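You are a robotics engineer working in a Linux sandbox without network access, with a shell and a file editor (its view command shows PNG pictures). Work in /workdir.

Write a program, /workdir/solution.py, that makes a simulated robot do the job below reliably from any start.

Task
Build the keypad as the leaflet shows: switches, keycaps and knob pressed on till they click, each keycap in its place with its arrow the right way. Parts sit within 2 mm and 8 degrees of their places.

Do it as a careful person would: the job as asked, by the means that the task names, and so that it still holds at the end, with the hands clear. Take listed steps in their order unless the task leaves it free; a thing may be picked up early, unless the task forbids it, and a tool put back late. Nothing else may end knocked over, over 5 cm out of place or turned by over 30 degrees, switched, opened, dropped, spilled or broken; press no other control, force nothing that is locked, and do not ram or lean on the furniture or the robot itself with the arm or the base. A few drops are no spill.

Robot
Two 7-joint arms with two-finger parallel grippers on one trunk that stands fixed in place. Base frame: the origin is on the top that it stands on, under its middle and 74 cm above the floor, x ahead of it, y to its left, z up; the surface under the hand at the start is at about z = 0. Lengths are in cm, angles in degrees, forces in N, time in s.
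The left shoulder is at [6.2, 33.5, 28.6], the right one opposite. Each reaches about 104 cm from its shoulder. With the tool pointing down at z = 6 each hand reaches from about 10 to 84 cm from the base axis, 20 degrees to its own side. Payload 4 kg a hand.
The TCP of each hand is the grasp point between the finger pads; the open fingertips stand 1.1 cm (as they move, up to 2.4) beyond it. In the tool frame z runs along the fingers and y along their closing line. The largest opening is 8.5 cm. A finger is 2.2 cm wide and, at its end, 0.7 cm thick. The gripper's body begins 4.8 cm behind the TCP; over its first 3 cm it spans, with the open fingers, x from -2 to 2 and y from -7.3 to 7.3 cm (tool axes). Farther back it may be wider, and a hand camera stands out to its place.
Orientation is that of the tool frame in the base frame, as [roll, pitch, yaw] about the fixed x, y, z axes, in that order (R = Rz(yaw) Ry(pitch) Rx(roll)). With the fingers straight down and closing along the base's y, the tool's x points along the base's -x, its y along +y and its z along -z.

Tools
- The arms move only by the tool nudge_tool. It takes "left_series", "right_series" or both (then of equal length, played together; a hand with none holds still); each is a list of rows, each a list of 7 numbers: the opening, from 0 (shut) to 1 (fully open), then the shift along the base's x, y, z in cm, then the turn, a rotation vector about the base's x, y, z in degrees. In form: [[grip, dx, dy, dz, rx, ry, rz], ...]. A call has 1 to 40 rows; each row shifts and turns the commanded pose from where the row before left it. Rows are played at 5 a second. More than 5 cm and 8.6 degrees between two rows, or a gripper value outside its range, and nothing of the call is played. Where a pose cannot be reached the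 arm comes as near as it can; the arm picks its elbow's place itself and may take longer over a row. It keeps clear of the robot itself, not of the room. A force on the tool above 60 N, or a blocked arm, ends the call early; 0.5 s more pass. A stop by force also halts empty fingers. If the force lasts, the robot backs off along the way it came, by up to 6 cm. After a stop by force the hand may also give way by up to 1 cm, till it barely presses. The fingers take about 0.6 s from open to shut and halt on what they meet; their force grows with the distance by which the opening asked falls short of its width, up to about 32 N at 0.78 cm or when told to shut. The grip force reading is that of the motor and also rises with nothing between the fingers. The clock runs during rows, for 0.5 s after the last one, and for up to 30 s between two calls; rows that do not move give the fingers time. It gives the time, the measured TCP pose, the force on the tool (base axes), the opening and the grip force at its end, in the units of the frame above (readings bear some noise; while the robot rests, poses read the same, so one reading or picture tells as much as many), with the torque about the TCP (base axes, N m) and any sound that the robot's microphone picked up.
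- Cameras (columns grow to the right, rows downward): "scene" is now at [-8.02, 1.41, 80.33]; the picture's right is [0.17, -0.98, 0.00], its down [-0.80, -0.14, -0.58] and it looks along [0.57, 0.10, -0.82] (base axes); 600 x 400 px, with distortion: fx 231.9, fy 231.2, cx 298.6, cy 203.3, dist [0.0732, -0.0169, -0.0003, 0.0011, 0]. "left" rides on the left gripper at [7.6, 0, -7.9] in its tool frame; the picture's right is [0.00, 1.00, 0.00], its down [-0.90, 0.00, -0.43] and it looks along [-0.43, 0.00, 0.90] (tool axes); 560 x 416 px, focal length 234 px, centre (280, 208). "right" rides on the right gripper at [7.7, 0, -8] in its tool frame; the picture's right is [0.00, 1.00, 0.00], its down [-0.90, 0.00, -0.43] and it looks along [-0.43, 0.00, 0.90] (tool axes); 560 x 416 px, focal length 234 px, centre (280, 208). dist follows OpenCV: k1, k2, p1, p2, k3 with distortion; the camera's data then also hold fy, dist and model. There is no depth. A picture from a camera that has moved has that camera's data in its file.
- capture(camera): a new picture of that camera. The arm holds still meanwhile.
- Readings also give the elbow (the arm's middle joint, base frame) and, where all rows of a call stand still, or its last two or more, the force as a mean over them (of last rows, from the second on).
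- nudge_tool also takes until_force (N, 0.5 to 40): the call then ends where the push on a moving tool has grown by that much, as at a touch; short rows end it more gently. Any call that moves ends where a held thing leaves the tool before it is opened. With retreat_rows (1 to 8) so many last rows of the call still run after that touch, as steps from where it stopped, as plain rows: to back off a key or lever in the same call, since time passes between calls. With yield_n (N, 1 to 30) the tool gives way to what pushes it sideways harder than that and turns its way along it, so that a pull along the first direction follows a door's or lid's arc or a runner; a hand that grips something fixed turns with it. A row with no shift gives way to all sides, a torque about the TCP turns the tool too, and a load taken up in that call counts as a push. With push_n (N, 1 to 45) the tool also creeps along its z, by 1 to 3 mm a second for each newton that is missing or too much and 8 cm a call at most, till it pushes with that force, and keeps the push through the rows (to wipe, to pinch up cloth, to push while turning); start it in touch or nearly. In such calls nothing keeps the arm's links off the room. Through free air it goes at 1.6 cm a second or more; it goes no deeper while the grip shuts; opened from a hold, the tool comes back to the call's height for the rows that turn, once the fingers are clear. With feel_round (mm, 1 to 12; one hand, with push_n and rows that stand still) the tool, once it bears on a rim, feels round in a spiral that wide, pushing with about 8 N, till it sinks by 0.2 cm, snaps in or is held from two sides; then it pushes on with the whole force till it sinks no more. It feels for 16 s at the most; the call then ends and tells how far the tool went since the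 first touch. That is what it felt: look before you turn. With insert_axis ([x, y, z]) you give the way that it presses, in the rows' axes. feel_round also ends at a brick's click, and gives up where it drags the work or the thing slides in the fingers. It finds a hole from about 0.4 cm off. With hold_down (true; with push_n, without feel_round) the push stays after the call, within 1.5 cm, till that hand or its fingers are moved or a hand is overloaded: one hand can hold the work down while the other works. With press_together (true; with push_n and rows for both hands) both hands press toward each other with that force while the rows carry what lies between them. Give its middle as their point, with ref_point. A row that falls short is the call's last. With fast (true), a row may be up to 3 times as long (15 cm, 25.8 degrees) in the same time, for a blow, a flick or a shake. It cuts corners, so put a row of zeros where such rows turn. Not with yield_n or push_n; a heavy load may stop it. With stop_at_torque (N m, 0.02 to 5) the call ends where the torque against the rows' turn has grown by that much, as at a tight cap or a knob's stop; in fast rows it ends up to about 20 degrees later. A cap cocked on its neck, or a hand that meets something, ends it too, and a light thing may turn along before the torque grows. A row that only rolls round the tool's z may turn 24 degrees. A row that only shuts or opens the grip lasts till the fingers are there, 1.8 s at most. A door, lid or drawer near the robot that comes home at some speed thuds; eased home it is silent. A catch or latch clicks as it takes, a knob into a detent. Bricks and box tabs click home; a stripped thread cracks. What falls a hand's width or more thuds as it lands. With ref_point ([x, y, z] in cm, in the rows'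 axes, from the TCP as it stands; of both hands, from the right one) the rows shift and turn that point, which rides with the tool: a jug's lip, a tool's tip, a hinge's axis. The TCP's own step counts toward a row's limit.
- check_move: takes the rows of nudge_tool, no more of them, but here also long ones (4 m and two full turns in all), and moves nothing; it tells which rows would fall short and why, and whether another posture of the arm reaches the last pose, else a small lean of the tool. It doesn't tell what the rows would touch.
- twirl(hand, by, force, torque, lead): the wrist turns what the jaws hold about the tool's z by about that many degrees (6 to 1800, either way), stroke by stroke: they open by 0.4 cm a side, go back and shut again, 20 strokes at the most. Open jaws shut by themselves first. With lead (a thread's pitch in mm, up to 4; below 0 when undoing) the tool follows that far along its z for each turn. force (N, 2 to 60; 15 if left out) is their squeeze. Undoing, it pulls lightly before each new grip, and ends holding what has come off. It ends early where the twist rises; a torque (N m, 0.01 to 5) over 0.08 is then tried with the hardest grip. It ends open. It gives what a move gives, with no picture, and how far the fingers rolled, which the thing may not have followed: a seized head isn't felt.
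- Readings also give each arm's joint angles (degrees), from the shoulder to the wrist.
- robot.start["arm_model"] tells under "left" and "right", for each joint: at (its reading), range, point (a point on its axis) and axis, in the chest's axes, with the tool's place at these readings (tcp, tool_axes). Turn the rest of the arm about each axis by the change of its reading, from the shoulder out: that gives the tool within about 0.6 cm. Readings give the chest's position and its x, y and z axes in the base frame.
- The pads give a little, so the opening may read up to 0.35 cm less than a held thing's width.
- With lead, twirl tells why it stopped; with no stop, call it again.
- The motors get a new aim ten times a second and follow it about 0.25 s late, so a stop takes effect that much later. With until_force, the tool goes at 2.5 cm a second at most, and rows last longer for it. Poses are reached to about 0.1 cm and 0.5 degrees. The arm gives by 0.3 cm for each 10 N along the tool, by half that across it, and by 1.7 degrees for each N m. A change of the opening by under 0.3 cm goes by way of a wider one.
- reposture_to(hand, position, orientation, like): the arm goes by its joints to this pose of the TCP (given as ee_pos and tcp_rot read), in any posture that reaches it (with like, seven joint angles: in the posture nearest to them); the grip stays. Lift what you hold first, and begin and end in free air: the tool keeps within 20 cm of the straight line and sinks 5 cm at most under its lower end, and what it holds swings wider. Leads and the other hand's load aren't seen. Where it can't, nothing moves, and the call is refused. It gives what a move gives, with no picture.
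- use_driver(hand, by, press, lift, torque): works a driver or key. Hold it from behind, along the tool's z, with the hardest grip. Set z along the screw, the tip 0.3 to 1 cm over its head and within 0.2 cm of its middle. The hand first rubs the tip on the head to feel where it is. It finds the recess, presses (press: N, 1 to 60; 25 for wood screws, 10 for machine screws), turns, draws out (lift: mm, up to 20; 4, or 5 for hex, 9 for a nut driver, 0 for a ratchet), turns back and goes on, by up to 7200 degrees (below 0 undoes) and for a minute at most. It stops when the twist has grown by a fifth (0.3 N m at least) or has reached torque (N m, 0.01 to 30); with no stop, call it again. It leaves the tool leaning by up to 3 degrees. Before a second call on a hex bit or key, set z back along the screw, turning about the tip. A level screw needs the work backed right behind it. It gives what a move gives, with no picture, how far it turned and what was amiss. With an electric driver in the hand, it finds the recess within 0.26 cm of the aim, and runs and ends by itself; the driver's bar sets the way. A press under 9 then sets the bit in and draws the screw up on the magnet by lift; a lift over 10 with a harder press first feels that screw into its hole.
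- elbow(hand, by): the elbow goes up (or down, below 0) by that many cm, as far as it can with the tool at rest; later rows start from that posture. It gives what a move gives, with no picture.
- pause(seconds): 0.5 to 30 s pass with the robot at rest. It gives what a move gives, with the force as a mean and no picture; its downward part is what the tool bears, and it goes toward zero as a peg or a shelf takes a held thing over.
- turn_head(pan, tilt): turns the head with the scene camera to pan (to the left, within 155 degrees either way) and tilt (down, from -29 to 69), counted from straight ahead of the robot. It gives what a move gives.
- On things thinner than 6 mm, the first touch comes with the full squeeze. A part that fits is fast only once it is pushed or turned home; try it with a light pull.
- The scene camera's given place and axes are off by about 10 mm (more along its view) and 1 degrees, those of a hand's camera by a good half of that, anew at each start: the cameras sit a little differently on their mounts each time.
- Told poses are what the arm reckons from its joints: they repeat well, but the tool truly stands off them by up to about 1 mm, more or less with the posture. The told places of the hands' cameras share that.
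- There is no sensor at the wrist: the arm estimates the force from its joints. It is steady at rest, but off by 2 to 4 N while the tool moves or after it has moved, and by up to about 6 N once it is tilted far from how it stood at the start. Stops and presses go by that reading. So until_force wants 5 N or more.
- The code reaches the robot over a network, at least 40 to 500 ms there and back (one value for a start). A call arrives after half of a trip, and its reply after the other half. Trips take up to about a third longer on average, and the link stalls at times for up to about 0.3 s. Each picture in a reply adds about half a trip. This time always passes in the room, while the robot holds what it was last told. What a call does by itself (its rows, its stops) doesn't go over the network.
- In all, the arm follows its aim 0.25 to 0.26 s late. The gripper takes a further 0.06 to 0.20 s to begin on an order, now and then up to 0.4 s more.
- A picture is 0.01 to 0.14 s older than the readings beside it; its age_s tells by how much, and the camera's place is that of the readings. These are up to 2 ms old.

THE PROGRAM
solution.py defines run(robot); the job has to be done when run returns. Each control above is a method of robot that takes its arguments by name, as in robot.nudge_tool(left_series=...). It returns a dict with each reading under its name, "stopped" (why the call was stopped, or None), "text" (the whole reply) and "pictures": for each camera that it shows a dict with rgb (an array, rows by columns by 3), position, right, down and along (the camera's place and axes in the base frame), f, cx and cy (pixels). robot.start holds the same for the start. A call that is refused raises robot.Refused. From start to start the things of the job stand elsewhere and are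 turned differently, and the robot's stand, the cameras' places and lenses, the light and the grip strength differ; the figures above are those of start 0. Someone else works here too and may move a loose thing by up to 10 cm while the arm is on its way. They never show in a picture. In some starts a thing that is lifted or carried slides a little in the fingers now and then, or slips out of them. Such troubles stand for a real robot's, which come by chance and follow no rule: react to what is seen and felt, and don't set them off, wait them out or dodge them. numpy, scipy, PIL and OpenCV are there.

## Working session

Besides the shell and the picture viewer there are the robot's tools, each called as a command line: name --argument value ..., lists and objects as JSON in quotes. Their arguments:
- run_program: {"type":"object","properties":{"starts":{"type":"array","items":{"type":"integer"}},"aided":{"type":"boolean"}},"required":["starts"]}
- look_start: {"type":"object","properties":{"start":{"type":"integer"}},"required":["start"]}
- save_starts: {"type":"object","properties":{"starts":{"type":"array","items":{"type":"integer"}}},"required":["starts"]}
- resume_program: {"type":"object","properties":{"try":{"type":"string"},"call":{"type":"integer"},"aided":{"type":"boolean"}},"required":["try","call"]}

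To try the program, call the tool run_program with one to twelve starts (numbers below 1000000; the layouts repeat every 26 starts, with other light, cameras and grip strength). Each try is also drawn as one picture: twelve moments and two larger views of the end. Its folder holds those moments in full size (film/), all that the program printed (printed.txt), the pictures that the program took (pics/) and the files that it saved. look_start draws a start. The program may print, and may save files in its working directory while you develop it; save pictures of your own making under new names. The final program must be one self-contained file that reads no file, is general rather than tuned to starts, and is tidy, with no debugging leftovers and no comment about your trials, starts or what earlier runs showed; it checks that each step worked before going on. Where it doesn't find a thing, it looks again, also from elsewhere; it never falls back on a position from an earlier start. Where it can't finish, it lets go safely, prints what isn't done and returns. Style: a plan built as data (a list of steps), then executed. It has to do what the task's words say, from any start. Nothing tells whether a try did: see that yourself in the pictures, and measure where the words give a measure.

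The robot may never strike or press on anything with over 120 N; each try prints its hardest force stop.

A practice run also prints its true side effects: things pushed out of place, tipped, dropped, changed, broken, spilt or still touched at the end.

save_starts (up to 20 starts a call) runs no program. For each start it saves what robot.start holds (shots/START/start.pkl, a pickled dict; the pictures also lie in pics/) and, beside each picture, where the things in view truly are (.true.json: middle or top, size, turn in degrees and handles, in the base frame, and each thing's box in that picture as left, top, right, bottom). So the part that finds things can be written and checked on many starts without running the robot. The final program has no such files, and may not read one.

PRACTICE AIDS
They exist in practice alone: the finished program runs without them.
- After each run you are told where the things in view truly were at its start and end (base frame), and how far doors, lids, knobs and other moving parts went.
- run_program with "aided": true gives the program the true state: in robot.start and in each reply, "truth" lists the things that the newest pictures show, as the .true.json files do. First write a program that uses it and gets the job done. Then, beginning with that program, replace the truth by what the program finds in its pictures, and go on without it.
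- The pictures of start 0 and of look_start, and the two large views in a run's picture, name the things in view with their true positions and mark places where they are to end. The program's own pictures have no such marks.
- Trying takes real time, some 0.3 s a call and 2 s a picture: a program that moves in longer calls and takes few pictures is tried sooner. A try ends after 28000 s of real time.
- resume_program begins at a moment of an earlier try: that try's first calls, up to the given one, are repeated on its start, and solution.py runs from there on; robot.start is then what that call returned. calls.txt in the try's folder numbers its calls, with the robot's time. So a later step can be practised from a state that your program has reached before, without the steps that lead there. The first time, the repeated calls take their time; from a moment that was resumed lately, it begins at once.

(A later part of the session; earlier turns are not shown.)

```bash
cd /workdir && ls && wc -l src/*.py solution.py
```

```text
__pycache__
dev
pics
runs
shots
solution.py
src
start0
   115 src/10_base.py
   148 src/20_arm.py
   164 src/30_body.py
   137 src/40_shapes.py
   201 src/50_vision.py
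   213 src/60_finding.py
   307 src/70_scout.py
   163 src/80_grasps.py
   195 src/85_build.py
    48 src/90_plan.py
  1691 solution.py
  3382 total
```

```bash
cd /workdir && cat src/10_base.py src/20_arm.py src/30_body.py
```

```text
"""Builds the keypad: six switches, six keycaps and the knob, in the leaflet's order.

Lengths are in cm and angles in degrees; poses are 4x4 matrices in the base frame.
"""
import itertools
from contextlib import suppress
from dataclasses import dataclass

import cv2
import numpy as np
from scipy import ndimage
from scipy.optimize import least_squares
from scipy.spatial import ConvexHull
from scipy.spatial.transform import Rotation

HANDS = ("left", "right")
UP = np.array([0.0, 0.0, 1.0])


class Setback(Exception):
    """An action did not work out; the step may be tried again."""


# ---------------------------------------------------------------- geometry

def shift(x=0.0, y=0.0, z=0.0):
    pose = np.eye(4)
    pose[:3, 3] = x, y, z
    return pose


def turn(axis, angle):
    i, j = {"x": (1, 2), "y": (2, 0), "z": (0, 1)}[axis]
    pose = np.eye(4)
    pose[i, i] = pose[j, j] = np.cos(np.radians(angle))
    pose[j, i] = np.sin(np.radians(angle))
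    pose[i, j] = -pose[j, i]
    return pose


def twist(values):
    """The pose given by a shift and a rotation vector."""
    pose = shift(*values[:3])
    pose[:3, :3] = cv2.Rodrigues(np.radians(np.asarray(values[3:6], float)))[0]
    return pose


def flat(x, y, yaw, z=0.0):
    return shift(x, y, z) @ turn("z", yaw)


def inverse(pose):
    return np.linalg.inv(pose)


def apply(pose, points):
    return np.asarray(points, float) @ pose[:3, :3].T + pose[:3, 3]


def length(vectors):
    return np.linalg.norm(vectors, axis=-1)


def unit(vectors):
    return vectors / (length(vectors)[..., None] + 1e-12)


def yaw_of(pose):
    return np.degrees(np.arctan2(pose[1, 0], pose[0, 0]))


def tilt_of(pose):
    return np.degrees(np.arccos(np.clip(pose[2, 2], -1, 1)))


def difference(start, goal):
    """Shift and rotation vector, in base axes, that lead from one pose to another."""
    spin = Rotation.from_matrix(goal[:3, :3] @ start[:3, :3].T).as_rotvec(degrees=True)
    return goal[:3, 3] - start[:3, 3], spin


def lattice(*axes):
    return np.array(list(itertools.product(*axes)), float)


@dataclass
class Box:
    pose: np.ndarray
    half: tuple
    margin: float = 0.0

    def distance(self, points):
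        excess = np.abs(apply(inverse(self.pose), points)) - self.half
        return length(np.maximum(excess, 0)) + np.minimum(excess.max(-1), 0) - self.margin

    def corners(self):
        return apply(self.pose, lattice((-1, 1), (-1, 1), (-1, 1)) * self.half)


class Surroundings:
    """The room beyond an outline, up to the height of what may stand there."""

    def __init__(self, outline):
        self.sides = ConvexHull(outline).equations

    def distance(self, points):
        beyond = (points[..., :2] @ self.sides[:, :2].T + self.sides[:, 2]).max(-1)
        return np.maximum(7 - beyond, points[..., 2] - 40)


def block(pose, size, margin=0.0):
    """A box that stands on the origin of pose."""
    return Box(pose @ shift(z=size[2] / 2), np.array(size) / 2, margin)


# ---------------------------------------------------------------- the arms

FINGERS_DOWN = turn("y", 180)
CAMERA_MOUNT = shift(7.69, 0, -8.04) @ turn("y", -25.47) @ turn("z", 90)
FULL_OPENING = 8.5
PARKED = np.array([-25.0, -12.0, 0.0, 62.0, 0.0, 105.0, 0.0])
MAST = [*(block(turn("z", angle), (10, 4.2, 5)) for angle in range(0, 180, 45)), block(shift(2.5, 0, 6), (8, 4.2, 5)),
        block(shift(0.2, 0, 5) @ turn("y", -15), (8.5, 8.5, 73))]
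HEAD = Box(shift(-10, 0, 82), (9, 9, 9))
JOINT_WEIGHTS = np.array([1.0, 1.0, 0.8, 0.8, 0.6, 0.6, 0.4])


def tip_reach(opening):
    """How far the fingertips stand beyond the TCP."""
    return float(np.interp(opening, [0, 2, 3, 4.3, 5.1, 7, 8.5], [2.38, 2.38, 2.35, 2.22, 2.08, 1.62, 1.1]))


def finger_balls(opening):
    """Balls (x, y, z, radius) in the tool frame that fill the fingers."""
    tip, gap = tip_reach(opening), opening / 2
    balls = [(x, gap + y, tip - z, 0.15) for x in (-0.95, -0.32, 0.32, 0.95) for y in (0.15, 0.55)
             for z in (0.15, 0.8, 1.5, 2.3, 3.2)]
    balls += [(0, gap + 0.75, tip - 2.2, 0.75), (0, gap + 0.9, tip - 3.4, 0.9), (0, gap + 1.6, tip - 5.0, 1.6)]
    balls = np.array(balls)
    return np.vstack([balls, balls * (1, -1, 1, 1)])


def hand_balls(opening):
    """Balls in the tool frame that fill the gripper's body, the cameras and the wrist."""
    span = 4.3 + 0.12 * opening
    return np.array([
        (0, span, -6.5, 2.2), (0, -span, -6.5, 2.2), (0, 1.8, -6.0, 2.3), (0, -1.8, -6.0, 2.3),
        (0, 3.8, -9.0, 2.5), (0, -3.8, -9.0, 2.5), (0, 0, -10.0, 4.0), (0, 0, -13.5, 4.3),
        (0, 0, -18, 4.5), (0, 0, -22.5, 4.6), (0, 0, -27, 5.0),
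        (8.1, 0, -9.0, 3.0), (4.8, 0, -11, 2.5), (5.5, 2.5, -16, 3.0), (5.5, -2.5, -16, 3.0)])


def finger_hulls(opening):
    """Corners, in the tool frame, of convex bodies round the fingers and their links."""
    tip, gap = tip_reach(opening), opening / 2
    pad = np.vstack([lattice((-1.15, 1.15), (gap, gap + 0.85), [tip + 0.05]),
                     lattice((-1.15, 1.15), (gap, gap + 1.7), [tip - 4.0])])
    links = np.vstack([lattice((-2, 2), (gap - 0.1, gap + 3.0), [tip - 3.8]), lattice((-2, 2), (0, 7.3), [-6.5])])
    palm = lattice((-2, 3.6), (-4, 4), (-5.2, -7))
    return [pad, pad * (1, -1, 1), links, links * (1, -1, 1), palm]


def spin_matrices(axes, angles):
    return Rotation.from_rotvec(axes * angles[:, None], degrees=True).as_matrix()


def zyz_angles(matrices, branch):
    """Angles of Rz Ry Rz; branch is the sign of the middle one."""
    first = np.arctan2(branch * matrices[:, 1, 2], branch * matrices[:, 0, 2])
    middle = branch * np.arccos(np.clip(matrices[:, 2, 2], -1, 1))
    last = np.arctan2(branch * matrices[:, 2, 1], -branch * matrices[:, 2, 0])
    return np.degrees(np.stack([first, middle, last], 1))


class Chain:
    """Kinematics of one arm, for many postures at a time."""

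    def __init__(self, model, chest):
        self.at = np.array(model["at"], float)
        self.points = apply(chest, model["point"])
        self.axes = unit(np.array(model["axis"]) @ chest[:3, :3].T)
        tool = shift(*model["tcp"])
        tool[:3, :3] = Rotation.from_matrix(np.array(model["tool_axes"]).T).as_matrix()
        self.tool = chest @ tool
        self.low, self.high = np.array(model["range"], float).T
        tools, points, axes = self.forward(np.zeros((1, 7)))
        self.signs = np.sign(axes[0].sum(1))
        self.stretched = tools[0, :3, :3]
        self.shoulder = np.r_[points[0, 0, :2], points[0, 1, 2]]
        self.upper, self.fore, self.hand = np.diff(np.r_[points[0, [1, 3, 5], 2], tools[0, 2, 3]])

    def forward(self, postures):
        """Tool poses, and the points and axes of the joints."""
        count = len(postures)
        spin, offset = np.tile(np.eye(3), (count, 1, 1)), np.zeros((count, 3))
        points, axes = np.empty((2, count, 7, 3))
        for i in range(7):
            points[:, i] = spin @ self.points[i] + offset
            axes[:, i] = spin @ self.axes[i]
            spin = spin @ spin_matrices(self.axes[i], postures[:, i] - self.at[i])
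            offset = points[:, i] - spin @ self.points[i]
        moved = np.tile(np.eye(4), (count, 1, 1))
        moved[:, :3, :3], moved[:, :3, 3] = spin, offset
        return moved @ self.tool, points, axes

    def solve(self, goals, seeds, rounds=8):
        """Postures near the seeds for the goals, and which of them get there."""
        postures = np.array(seeds, float)
        for _ in range(rounds):
            tools, points, axes = self.forward(postures)
            spin = Rotation.from_matrix(goals[:, :3, :3] @ tools[:, :3, :3].transpose(0, 2, 1)).as_rotvec()
            error = np.hstack([goals[:, :3, 3] - tools[:, :3, 3], 25 * spin])
            jacobian = np.concatenate([np.cross(axes, tools[:, None, :3, 3] - points), 25 * axes], 2)
            pull = np.linalg.solve(jacobian.transpose(0, 2, 1) @ jacobian + 0.5 * np.eye(6), error[..., None])
            step = np.degrees(jacobian @ pull)[..., 0]
            step /= np.maximum(1, np.abs(step).max(1, keepdims=True) / 20)
            postures = np.clip(postures + step, self.low + 3, self.high - 3)
        return postures, length(error) < 0.1

    def postures(self, goals, swivels=(0, -25, 25, -50, 50)):
        """All sorts of postures that reach the goals, and the goal that each belongs to."""
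        index, swivel, branch = lattice(range(len(goals)), np.radians(swivels), (1, -1)).T
        index = index.astype(int)
        line = goals[index, :3, 3] - self.hand * goals[index, :3, 2] - self.shoulder
        span, line = length(line), unit(line)
        side = unit(np.cross(UP, line))
        out = np.cross(line, side) * np.cos(swivel)[:, None] + side * np.sin(swivel)[:, None]
        rise = np.arccos(np.clip((self.upper ** 2 + span ** 2 - self.fore ** 2) / (2 * self.upper * span), -1, 1))
        bend = np.degrees(np.arccos(np.clip(
            (span ** 2 - self.upper ** 2 - self.fore ** 2) / (2 * self.upper * self.fore), -1, 1)))
        along = line * np.cos(rise)[:, None] + out * np.sin(rise)[:, None]
        hinge = np.cross(out, line)
        upper = np.stack([np.cross(hinge, along), hinge, along], 2)
        fore = spin_matrices(hinge, bend) @ upper
        wrist = fore.transpose(0, 2, 1) @ goals[index, :3, :3] @ self.stretched.T
        lean = np.where(upper[:, 2, 0] <= 0, 1, -1)
        seeds = np.column_stack([zyz_angles(upper, lean), bend, zyz_angles(wrist, branch)]) * self.signs
        keep = (span < self.upper + self.fore) & np.all((seeds > self.low - 6) & (seeds < self.high + 6), 1)
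        if not keep.any():
            return seeds[keep], index[keep]
        postures, reached = self.solve(goals[index[keep]], seeds[keep])
        return postures[reached], index[keep][reached]

    def strain(self, postures):
        """How awkward postures are: near the joints' ends, twisted or stretched out."""
        room = np.minimum(postures - self.low, self.high - postures)
        twisted = (postures[:, 2] / 70) ** 2 + (postures[:, 4] / 130) ** 2 + (postures[:, 0] / 130) ** 4
        straight = np.maximum(0, 1 - postures[:, 3] / 35) * 3 + np.maximum(0, 1 - np.abs(postures[:, 5]) / 15)
        return 3 * (np.maximum(0, 1 - room / 14) ** 2).sum(1) + twisted + straight

    def balls(self, postures, opening, with_fingers=True):
        """Centres and radii of balls that fill the arm: ten on the links, the rest on the hand."""
        tools, points, _ = self.forward(postures)
        share = np.linspace(0.2, 1, 5)[:, None]
        links = [points[:, None, a] * (1 - share) + points[:, None, b] * share for a, b in ((1, 3), (3, 5))]
        gap, tip = opening / 2, tip_reach(opening)
        fingers = [(0, side * (gap + y), tip - z, r) for side in (-1, 1)
                   for y, z, r in ((0.35, 0.9, 1.3), (0.7, 2.8, 1.3), (1.6, 5, 1.8))]
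        hand = np.vstack([hand_balls(opening), fingers, (0, 0, tip, 1.3)]) if with_fingers else hand_balls(opening)
        centres = hand[:, :3] @ tools[:, :3, :3].transpose(0, 2, 1) + tools[:, None, :3, 3]
        return np.concatenate(links + [centres], 1), np.r_[[5.5] * 5, [5.0] * 5, hand[:, 3]]


class Body:
    """The robot's controls, with its latest readings and the sounds that it heard."""

    def __init__(self, robot):
        self.robot, self.reading = robot, robot.start
        chest = shift(*robot.start["chest position"])
        chest[:3, :3] = np.array(robot.start["chest axes"]).T
        self.chains = {hand: Chain(robot.start["arm_model"][hand], chest) for hand in HANDS}
        self.grip = {hand: FULL_OPENING for hand in HANDS}
        self.sounds = []

    def call(self, control, **arguments):
        try:
            reply = getattr(self.robot, control)(**arguments)
        except self.robot.Refused as refusal:
            raise Setback(f"{control} was refused: {refusal}") from refusal
        if "left_ee_pos" in reply:
            self.reading = reply
        self.sounds += str(reply.get("heard", "")).replace(",", " ").split()
        return reply

    def pose(self, hand):
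        pose = shift(*self.reading[f"{hand}_ee_pos"])
        pose[:3, :3] = Rotation.from_euler("xyz", self.reading[f"{hand}_tcp_rot"], degrees=True).as_matrix()
        return pose

    def posture(self, hand):
        return np.array(self.reading[f"{hand}_joint angles"], float)

    def opening(self, hand):
        return self.reading[f"{hand}_opening"]

    def parked(self, hand):
        return np.abs(self.posture(hand) - PARKED).max() < 10

    def rows(self, hand, step, spin, pace):
        count = int(np.clip(np.ceil(max(length(step) / pace, length(spin) / 6)), 1, 36))
        return [[min(1.0, self.grip[hand] / FULL_OPENING), *(np.r_[step, spin] / count).tolist()]] * count

    def nudge(self, hand, step=(0, 0, 0), spin=(0, 0, 0), pace=2.5, rest=0, **options):
        rows = self.rows(hand, step, spin, pace) + self.rows(hand, (0, 0, 0), (0, 0, 0), 1) * rest
        reply = self.call("nudge_tool", **{f"{hand}_series": rows}, **options)
        if reply["stopped"] and not options:
            raise Setback(reply["stopped"])
        return reply

    def move(self, hand, goal, **options):
        """Goes straight to a pose."""
        return self.nudge(hand, *difference(self.pose(hand), goal), **options)

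    def reaches(self, hand, goal):
        rows = self.rows(hand, *difference(self.pose(hand), goal), 2.5)
        return "fall short" not in self.call("check_move", **{f"{hand}_series": rows})["text"]

    def set_grip(self, hand, opening):
        if opening != self.grip[hand]:
            self.grip[hand] = opening
            self.nudge(hand, rest=1)

    def hulls(self, camera):
        """Sets of points round the pieces of the robot that a camera may see."""
        ball = unit(lattice((-1, 0, 1), (-1, 0, 1), (-1, 0, 1)))
        hulls = [box.corners() for box in MAST]
        for hand, chain in self.chains.items():
            joints = [chain.shoulder * (1 - UP) + UP, *chain.forward(self.posture(hand)[None])[1][0, [1, 3, 5]]]
            if hand != camera:
                joints.append(apply(self.pose(hand), (2, 0, -10)))
            balls = [joint + radius * ball for joint, radius in zip(joints, (5.3, 7.5, 7.5, 7.5, 7.5))]
            hulls += [np.vstack(ends) for ends in zip(balls, balls[1:])]
            hulls += [apply(self.pose(hand), hull) for hull in finger_hulls(self.opening(hand))]
        return hulls

    def room(self, hand, postures, boxes, others=None, with_fingers=True):
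        """The least gap, for each posture, between the arm and the boxes, the table and the robot."""
        other = HANDS[hand == "left"]
        centres, radii = self.chains[hand].balls(postures, self.opening(hand), with_fingers)
        gaps = centres[..., 2] - radii
        for box in [*boxes, *MAST, HEAD]:
            gaps = np.minimum(gaps, box.distance(centres) - radii)
        for chain in self.chains.values():
            nearest = np.minimum(centres * UP, chain.shoulder * UP) + chain.shoulder * (1 - UP)
            first = 5 if chain is self.chains[hand] else 0
            gaps[:, first:] = np.minimum(gaps, length(centres - nearest) - radii - 6.5)[:, first:]
        parked, sizes = self.chains[other].balls(np.atleast_2d(self.posture(other) if others is None else others), 8)
        crossing = length(centres[:, ::2, None] - parked[0, ::2]) - radii[::2, None] - sizes[::2] - 5
        folding = length(centres[:, 10:, None] - centres[:, None, :5]) - radii[10:, None] - 7
        return np.min([gaps.min(1), crossing.min((1, 2)), folding.min((1, 2))], 0)

    def routes(self, hand, goal):
        """Ways to a posture as lists of postures, the low and straight ones first."""
        chain, start = self.chains[hand], self.posture(hand)
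        ends = chain.forward(np.array([start, goal]))[0]
        share = np.linspace(0, 1, int(length(ends[1, :3, 3] - ends[0, :3, 3]) / 22) + 2)[:, None]
        blend = start * (1 - share) + goal * share
        for height in (0, 11, 18, 27, 35, 45):
            poses = chain.forward(blend)[0]
            poses[:, :3, 3] = ends[0, :3, 3] * (1 - share) + ends[1, :3, 3] * share
            poses[:, 2, 3] = np.maximum(poses[:, 2, 3], height)
            yield [start, *chain.solve(poses, blend, 12)[0], goal]
        chance = np.random.default_rng(int(self.reading["t"] * 10))
        for _ in range(150):
            raised = ends.copy()
            raised[:, :3, 3] += chance.uniform((-8, -8, 2), (8, 8, 30), (2, 3))
            first, last = chain.solve(raised, [start, goal], 12)[0]
            middle = (first + last) / 2
            yield [start, first, middle + (PARKED - middle) * chance.uniform(0, 1, 7), last, goal]

    def swing(self, hand, goal, pose=None, halvings=3):
        """Goes straight by the joints; a way that is refused as a whole is gone in halves."""
        tool = self.chains[hand].forward(goal[None])[0][0] if pose is None else pose
        angles = Rotation.from_matrix(tool[:3, :3]).as_euler("xyz", degrees=True)
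        try:
            reply = self.call("reposture_to", hand=hand, position=tool[:3, 3].tolist(), orientation=angles.tolist(),
                              like=goal.tolist())
        except Setback:
            if not halvings:
                raise
            self.swing(hand, (self.posture(hand) + goal) / 2, None, halvings - 1)
            self.swing(hand, goal, pose, halvings - 1)
        else:
            if reply["stopped"]:
                raise Setback(reply["stopped"])

    def travel(self, hand, goal, boxes, pose=None):
        """Goes to a posture on a way that keeps clear of the boxes; pose is the exact place of the tool there."""
        start = self.posture(hand)
        at_ends = self.room(hand, np.array([start, goal]), boxes) - 0.3
        for route in self.routes(hand, goal):
            path = np.vstack([np.linspace(a, b, int(np.abs(b - a).max() / 2) + 2) for a, b in zip(route, route[1:])])
            way = np.r_[0, np.cumsum(length(np.diff(path, axis=0) * JOINT_WEIGHTS))]
            wanted = np.minimum(1.5, np.minimum(at_ends[0] + 0.03 * way, at_ends[1] + 0.03 * (way[-1] - way)))
            if np.all(self.room(hand, path, boxes) > wanted):
                break
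        else:
            raise Setback("no clear way for the arm")
        for stop in route[1:-1]:
            if min(np.abs(stop - start).max(), np.abs(stop - goal).max()) > 1:
                self.swing(hand, stop)
        self.swing(hand, goal, pose)
        self.call("pause", seconds=0.5)

    def options(self, hand, goals, boxes, gap, with_fingers=True):
        """For each goal pose: the cost of its best clear posture (infinite without one), and that posture."""
        chain = self.chains[hand]
        costs, best = np.full(len(goals), np.inf), np.zeros((len(goals), 7))
        postures, index = chain.postures(np.array(goals))
        if len(postures):
            room = self.room(hand, postures, boxes, PARKED, with_fingers)
            cost = (chain.strain(postures) + np.maximum(0, 3 - room) / 2
                    + length((postures - self.posture(hand)) * JOINT_WEIGHTS) / 200)
            for i in np.argsort(-cost):
                if room[i] > gap:
                    costs[index[i]], best[index[i]] = cost[i], postures[i]
        return costs, best

    def approaches(self, hand, goals, starts, boxes):
        """Like options, for goals that are neared in a straight line; the postures are those at the starts."""
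        costs, postures = self.options(hand, goals, boxes, 0.5, with_fingers=False)
        good = np.flatnonzero(np.isfinite(costs))
        if len(good):
            postures[good], reached = self.chains[hand].solve(starts[good], postures[good])
            costs[good[~reached | (self.room(hand, postures[good], boxes, PARKED, with_fingers=False) < 0.5)]] = np.inf
        return costs, postures
```

```bash
cd /workdir && cat src/40_shapes.py src/50_vision.py
```

```text
# ---------------------------------------------------------------- what the things look like

BLACK, CREAM, RED, WHITE, COPPER = (62, 61, 63), (200, 196, 184), (175, 62, 58), (222, 218, 212), (200, 128, 85)
METAL, BOARD, WALNUT, BEECH = (185, 187, 192), (35, 50, 38), (115, 80, 62), (195, 160, 110)


@dataclass(eq=False)
class Face:
    corners: np.ndarray
    colour: np.ndarray
    level: float

    def __post_init__(self):
        self.normal = unit(np.cross(*np.diff(self.corners[:3], axis=0)))


def rectangle(width, depth=None, x=0.0, y=0.0):
    return np.array([(1, 1), (-1, 1), (-1, -1), (1, -1)]) * (width / 2, (depth or width) / 2) + (x, y)


def circle(width, sides=10):
    angles = np.arange(sides) * 2 * np.pi / sides
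    return np.column_stack([np.cos(angles), np.sin(angles)]) * width / 2


def raised(outline, z):
    return np.column_stack([outline, np.full(len(outline), z)])


def decal(outline, z, colour):
    return Face(raised(outline, z), np.array(colour, float), z)


def prism(outline, bottom, top, colour, taper=1.0, flank=None):
    lower, upper = raised(outline, bottom), raised(outline * taper, top)
    colour, level = np.array(colour, float), (bottom + top) / 2
    flank = colour if flank is None else np.array(flank, float)
    sides = [Face(np.array([lower[i - 1], lower[i], upper[i], upper[i - 1]]), flank, level) for i in range(len(lower))]
    return sides + [Face(lower[::-1], colour, level), Face(upper, colour, level)]


def shell(outline, top, colour, taper, mouth, depth, ceiling, marks=()):
    """A prism with a recess in its underside, which narrows from the share mouth of its width to the share ceiling."""
    *sides, _, lid = prism(outline, 0, top, colour, taper)
    *walls, _, inside = prism(outline[::-1] * mouth, 0, depth, np.multiply(colour, 0.85), ceiling / mouth)
    recess = [Face(face.corners, face.colour, np.inf) for face in (inside, *marks, *walls)]
    rim = [decal(np.array([a, a * mouth, b * mouth, b]), 0, colour) for a, b in zip(outline, np.roll(outline, -1, 0))]
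    return [*recess, *sides, *rim, lid]


def wedge(base, tip, half):
    return np.array([(base, half), (base, -half), (tip, 0)])


@dataclass(eq=False)
class Kind:
    """A sort of part. Its frame has the origin in the middle of its foot."""
    name: str
    shape: list
    tint: tuple
    width: float
    height: float
    period: int      # it looks the same after this turn about its axis
    tilts: tuple     # those at which it comes to rest
    waist: float     # height of the middle of its flanks
    grip: float      # height of the fingertips over its foot while it is pressed on
    seat: float      # height of its foot in the finished keypad
    snag: float      # how far over its seat it stops when it misses

    def middle(self, pose):
        return apply(pose, (0, 0, self.height / 2))

    def corners(self, pose):
        return apply(pose, np.vstack([face.corners for face in self.shape]))

    def lowered(self, pose, point=(0, 0, 0)):
        """Its pose when, turned as it is, it rests over a point."""
        return shift(*(point - np.r_[self.middle(pose)[:2], self.corners(pose)[:, 2].min()])) @ pose

    def resting(self, point, yaw, tilt):
        return self.lowered(turn("z", yaw) @ turn("y", tilt), point)

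    def box(self, pose, margin=0.0):
        return block(pose, (self.width, self.width, self.height), margin)


def keycap(name, colour, sign, heading):
    marks = [apply(turn("z", heading), raised(outline, 0))[:, :2] for outline in sign]
    socket = decal(rectangle(0.44)[::-1], 0.42, np.multiply(colour, 0.5))
    shape = shell(rectangle(2.0), 1.2, colour, 0.915, 0.885, 0.42, 0.84, [socket])
    shape += [decal(mark, 1.2, WHITE) for mark in marks]
    return Kind(f"{name} keycap", shape, tint=colour, width=1.95, height=1.2, period=360, tilts=(0, 94, 180),
                waist=0.6, grip=0.25, seat=2.6, snag=0.4)


DOUBLE = [wedge(-0.45, 0.04, 0.38), wedge(-0.01, 0.48, 0.38)]
KEYCAPS = [keycap("blue", (72, 104, 170), DOUBLE, 180),
           keycap("green", (62, 132, 74), [wedge(-0.32, 0.48, 0.45)], 0),
           keycap("orange", (205, 113, 52), DOUBLE, 0),
           keycap("purple", (115, 75, 140), [wedge(-0.38, 0.46, 0.45)], 90),
           keycap("teal", (53, 133, 128), [wedge(-0.38, 0.46, 0.45)], -90),
           keycap("red", (185, 62, 56), [wedge(-0.38, 0.13, 0.38), rectangle(0.22, 0.76, 0.26)], 0)]
SWITCH_TOP = (prism(rectangle(1.56), 0.8, 0.9, CREAM) + prism(rectangle(1.48), 0.9, 1.56, BLACK, 0.94)
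              + prism(rectangle(0.69), 1.56, 1.63, RED) + prism(circle(0.44, sides=4), 1.63, 2.0, RED))
SWITCH_FOOT = prism(circle(0.38, sides=6), 0, 0.3, CREAM) + prism(rectangle(1.24), 0.3, 0.8, CREAM, 1.15)
SWITCH = Kind("switch", SWITCH_FOOT + SWITCH_TOP, tint=(92, 66, 68), width=1.53, height=2.0, period=90,
              tilts=(0, 35, 93, 140, 180), waist=1.2, grip=1.0, seat=1.4, snag=0.45)
KNOB_SHAPE = (prism(circle(2.82, sides=16), 0, 1.6, COPPER) + prism(circle(2.82, sides=16), 1.6, 1.8, COPPER, 0.9)
              + [decal(circle(0.68)[::-1], 0, (60, 30, 20))])
KNOB = Kind("knob", KNOB_SHAPE, tint=COPPER, width=2.8, height=1.8, period=15,
            tilts=(0, 89, 180), waist=0.9, grip=0.3, seat=2.5, snag=1.2)
KINDS = [SWITCH, *KEYCAPS, KNOB]

CASE_SIZE, TRAY_SIZE = (23.0, 5.2, 2.2), (13.6, 7.6, 1.6)
HOLES = lattice(np.arange(6) * 2.5 - 8.65, [0], CASE_SIZE[2:])
SHAFT_AT = 8.04
POCKETS = lattice((-4.2, 0, 4.2), (-2.1, 2.1), [0.8])
CASE = (prism(rectangle(*CASE_SIZE[:2]), 0, 2.2, WALNUT, flank=(130, 125, 120))
        + [decal(rectangle(21.4, 5.2), 2.2, METAL)] + [decal(rectangle(1.42, x=x), z, BOARD) for x, _, z in HOLES])
SHAFT = prism(circle(1.16, sides=6), 2.2, 2.35, METAL) + prism(circle(0.62), 2.35, 3.7, METAL)
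TRAY = prism(rectangle(*TRAY_SIZE[:2]), 0, 1.6, BEECH) + [
    decal(rectangle(1.5, x=x, y=y), 1.6, (95, 75, 50)) for x, y, _ in POCKETS]
LEAFLET_PROFILE = [(-9.65, 0.3), (5.2, 26.4), (9.65, 0.3)]
LEAFLET_EDGES = np.array([[(-21, *end), (21, *end)] for end in LEAFLET_PROFILE]
                         + [[(x, *LEAFLET_PROFILE[0]), (x, *end)] for end in LEAFLET_PROFILE[1:] for x in (-21, 21)])


def leaflet_boxes(pose, margin):
    return [Box(pose @ shift(y=-9.65) @ turn("x", 60.5) @ shift(0, 15.2, -0.3), (21, 15.2, 0.4), margin),
            block(pose, (42, 19.3, 0.5), margin), block(pose @ shift(y=2), (27, 12, 9), margin),
            block(pose @ shift(y=2.5), (27, 5, 17), margin)]


def leaflet_hull(pose, margin):
    points = np.vstack([np.linspace(*edge, 9) for edge in LEAFLET_EDGES])
    return apply(pose, points + margin * np.sign(points) * (1, 1, 0))

# ---------------------------------------------------------------- pictures

NOISE = 12.0


def smooth(image, sigma):
    return cv2.GaussianBlur(image, (0, 0), sigma).reshape(image.shape)


def dulled(image, share):
    """Lets brightness count less than colour."""
    return image - share * image.mean(2, keepdims=True)


class View:
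    """A picture and the camera that took it; mounts holds each camera's correction, hulls the robot's shape."""

    def __init__(self, camera, picture, mounts, hulls):
        self.camera, self.picture, self.mounts, self.hulls = camera, picture, mounts, hulls
        self.rgb = np.asarray(picture["rgb"], np.float32)
        self.told = shift(*picture["position"])
        axes = np.column_stack([picture["right"], picture["down"], picture["along"]])
        self.told[:3, :3] = Rotation.from_matrix(axes).as_matrix()

    @property
    def pose(self):
        return self.told @ self.mounts[self.camera]

    def project(self, points, pose=None):
        local = apply(inverse(self.pose if pose is None else pose), points)
        rays = local[..., :2] / np.maximum(local[..., 2:], 0.05)
        spread = np.minimum((rays ** 2).sum(-1, keepdims=True), 3)
        lens = self.picture
        k1, k2 = lens.get("dist", (0, 0))[:2]
        rays = rays * (1 + k1 * spread + k2 * spread ** 2)
        return rays * (lens["f"], lens.get("fy", lens["f"])) + (lens["cx"] - 0.5, lens["cy"] - 0.5)

    def clear(self, hulls=()):
        """Which pixels are hidden neither by the robot nor by the convex hulls of these sets of points."""
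        mask, pose = np.ones(self.rgb.shape[:2], np.float32), self.pose
        for hull in self.hulls + list(hulls):
            ahead = hull[(hull - pose[:3, 3]) @ pose[:3, 2] > 0.5]
            if len(ahead) > 2:
                cv2.fillConvexPoly(mask, cv2.convexHull(np.round(self.project(ahead)).astype(np.int32)), 0)
        return mask

    def shows(self, points, hulls=()):
        pixels = self.project(np.atleast_2d(points))
        return ndimage.map_coordinates(self.clear(hulls), pixels.T[::-1], order=0) > 0


class Patch:
    """A piece of a picture, laid flat on the xy plane of a frame with step cm to the pixel."""

    def __init__(self, view, frame, half, step, hulls=(), detail=4.0):
        self.frame, self.step, self.detail = frame, step, detail
        self.middle = np.ceil(np.broadcast_to(half, 2) / step)
        self.eye = apply(inverse(frame), view.pose[:3, 3])
        cells = np.stack(np.meshgrid(*[np.arange(2 * count + 1) for count in self.middle]), -1)
        pixels = np.clip(view.project(self.place(cells)), -9, 9999).astype(np.float32)
        grain = length(self.eye) / view.picture["f"] / step
        source = smooth(view.rgb, 0.45 / grain) if grain < 0.8 else view.rgb
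        self.blur = max(0.6, 0.8 * grain)
        self.image = cv2.remap(source, pixels, None, cv2.INTER_CUBIC, borderMode=cv2.BORDER_REPLICATE)
        self.valid = (cv2.remap(view.clear(hulls), pixels, None, cv2.INTER_LINEAR) > 0.99)[..., None].astype(np.float32)
        self.support = smooth(self.valid, detail) + 1e-4
        seen = self.image[self.valid[..., 0] > 0] if self.valid.any() else np.zeros((1, 3), np.float32)
        level = seen.mean(1, keepdims=True)
        self.ground = np.median(level) + np.median(seen - level, 0)

    def place(self, cells):
        """Where pixels of the patch lie in the base frame."""
        return ((np.asarray(cells) - self.middle) * self.step) @ self.frame[:3, :2].T + self.frame[:3, 3]

    def project(self, points):
        local = apply(inverse(self.frame), points)
        depth = self.eye[2] / np.maximum(self.eye[2] - local[..., 2:], 0.5)
        return (self.eye[:2] + (local[..., :2] - self.eye[:2]) * depth) / self.step + self.middle

    def outlines(self, figure, pose):
        """The faces of a figure that look at the camera, from back to front, with outline and shaded colour."""
        eye = apply(self.frame, self.eye)
        pieces = [(shape, pose @ offset) for shape, offset in figure]
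        seen = []
        for shape, place in pieces[:1] + sorted(pieces[1:], key=lambda piece: -length(piece[1][:3, 3] - eye)):
            local = apply(inverse(place), eye)
            faces = sorted((face for face in shape if face.normal @ (local - face.corners[0]) > 0),
                           key=lambda face: -abs(face.level - local[2]))
            corners = self.project(apply(place, np.vstack([face.corners for face in faces])))
            for face, outline in zip(faces, np.split(corners, np.cumsum([len(face.corners) for face in faces]))):
                seen.append((face, outline, face.colour * (0.65 + 0.35 * (place[2, :3] @ face.normal))))
        return seen

    def draw(self, outlines, inks, ground, fine):
        canvas = np.empty((self.image.shape[0] * fine, self.image.shape[1] * fine, len(ground)), np.uint8)
        cv2.rectangle(canvas, (0, 0), canvas.shape[1::-1], np.asarray(ground, float).tolist(), -1)
        for outline, ink in zip(outlines, inks):
            corners = np.round(((outline + 0.5) * fine - 0.5) * 16).astype(np.int32)
            cv2.fillConvexPoly(canvas, corners, np.asarray(ink, float).tolist(), shift=4)
        return canvas

    def silhouette(self, outlines):
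        return self.draw(outlines, [[255]] * len(outlines), [0], 1)

    def paint(self, outlines, colours, ground, fine=4):
        canvas = self.draw(outlines, colours, ground, fine)
        return smooth(cv2.resize(canvas, self.image.shape[1::-1], interpolation=cv2.INTER_AREA).astype(np.float32),
                      self.blur)

    def sharpen(self, image, share=1.0):
        """Takes out slow changes, as those of light and shade."""
        return (image - share * smooth(image * self.valid, self.detail) / self.support) * self.valid

    def match(self, figure, poses, reach=np.inf, dulling=0.0):
        """Shifts each pose within the plane to where the figure looks most like the picture; the best come first."""
        image = dulled(self.sharpen(self.image), dulling)
        energy = (image ** 2).sum(2)
        found = []
        for pose in poses:
            _, outlines, colours = zip(*self.outlines(figure, pose))
            corners = np.vstack(outlines)
            low = np.maximum(corners.min(0) - self.detail, 0).astype(int)
            crop = tuple(slice(a, int(b + self.detail + 2)) for a, b in zip(low, corners.max(0)))[::-1]
            window = (smooth(self.silhouette(outlines)[crop], 1.5) > 20).astype(np.float32)
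            model = self.paint(outlines, colours, self.ground, 2)[crop]
            model = dulled(model - smooth(model, self.detail), dulling) * window
            power = np.maximum(cv2.matchTemplate(energy, window, cv2.TM_CCORR), 0) + 0.1 * (model ** 2).sum()
            score = cv2.matchTemplate(image, model, cv2.TM_CCORR) / np.sqrt(power * (model ** 2).sum())
            down, right = np.ogrid[:score.shape[0], :score.shape[1]]
            near = np.hypot(right - low[0], down - low[1]) * self.step <= reach
            _, best, _, cell = cv2.minMaxLoc(score * near)
            found.append((best, shift(*(self.place(cell) - self.place(low))) @ pose))
        return sorted(found, key=lambda item: -item[0])

    def explain(self, figure, pose):
        """Gives each face the colour that suits the picture best; returns the colours and what is left over."""
        faces, outlines, shades = zip(*self.outlines(figure, pose))
        usual = {None: self.ground, **dict(zip(faces, shades))}
        labels = {face: label for label, face in enumerate(usual)}
        rows, columns = self.image.shape[:2]
        cells = np.arange(rows * columns).reshape(rows, columns).repeat(4, 0).repeat(4, 1) * len(labels)
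        canvas = self.draw(outlines, [[labels[face]] for face in faces], [0], 4)
        cover = np.bincount((cells + canvas[..., 0]).ravel(), minlength=rows * columns * len(labels)) / 16
        cover = smooth(cover.reshape(rows, columns, -1).astype(np.float32), self.blur)
        design = self.sharpen(cover, 0.9).reshape(rows * columns, -1)
        pull = np.diag(0.004 * (cover * self.valid).sum((0, 1)) + 0.1)
        colours = np.array(list(usual.values()), np.float32)
        left = rest = self.sharpen(self.image, 0.9).reshape(-1, 3) - design @ colours
        for scale in (60, 20):
            weighted = design / (1 + (left ** 2).mean(1, keepdims=True) / scale ** 2)
            change = np.linalg.solve(weighted.T @ design + pull, weighted.T @ rest).astype(np.float32)
            left = rest - design @ change
        return dict(zip(usual, np.clip(colours + change, 0, 255))), left, (pull @ change ** 2).mean(1).sum()

    def portray(self, figure, pose, colours):
        faces, outlines, shades = zip(*self.outlines(figure, pose))
        return self.paint(outlines, [colours.get(face, shade) for face, shade in zip(faces, shades)], colours[None])


def fit(patches, figure, pose, spread, pivot=None, radius=1.0, rounds=10):
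    """Moves a figure till it suits the patches; returns its pose and the misfit.

    spread tells how far it may be off along and about the axes of pivot; radius is its size.
    """
    pivot = shift(*pose[:3, 3]) if pivot is None else pivot
    free = np.flatnonzero(spread)
    steps = (0.6 * patches[0].step * np.repeat([1, np.degrees(1 / radius)], 3))[free]
    stiffness = (steps / np.array(spread)[free]) ** 2 * 3

    def posed(values):
        return pivot @ twist(np.eye(6)[:, free] @ (values * steps)) @ inverse(pivot) @ pose

    values, best = np.zeros(len(free)), (np.inf, pose)
    for remaining in range(rounds, -1, -1):
        curvature, slope, misfit = np.diag(stiffness), -stiffness * values, stiffness @ values ** 2
        for patch in patches:
            colours, left, oddness = patch.explain(figure, posed(values))
            excess = 1 + (left ** 2).mean(1) / NOISE ** 2
            misfit += np.log(excess).sum() + oddness / NOISE ** 2
            if remaining:
                changes = np.array([patch.sharpen(patch.portray(figure, posed(values + way), colours)
                                                  - patch.portray(figure, posed(values - way), colours), 0.9).ravel()
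                                    for way in np.eye(len(free))]) / 2
                weighted = changes / excess.repeat(3) / (3 * NOISE ** 2)
                curvature, slope = curvature + weighted @ changes.T, slope + weighted @ left.ravel()
        best = min(best, (misfit, posed(values)), key=lambda item: item[0])
        change = np.linalg.solve(curvature, slope) * 1.3
        if np.abs(change).max() < 0.08:
            break
        values = values + np.clip(change, -3, 3)
    return best[::-1]


def resemblance(patch, figure, pose, colours=None):
    """How well a figure's look agrees with the picture round it, up to 1."""
    outlines = [outline for _, outline, _ in patch.outlines(figure, pose)]
    window = smooth(patch.silhouette(outlines), 1.5) > 20
    drawn = patch.portray(figure, pose, colours or {None: patch.ground})
    seen, drawn = (dulled(smooth(patch.sharpen(image), 0.7), 0.65) * window for image in (patch.image, drawn))
    return float(unit(seen.ravel()) @ unit(drawn.ravel()))
```

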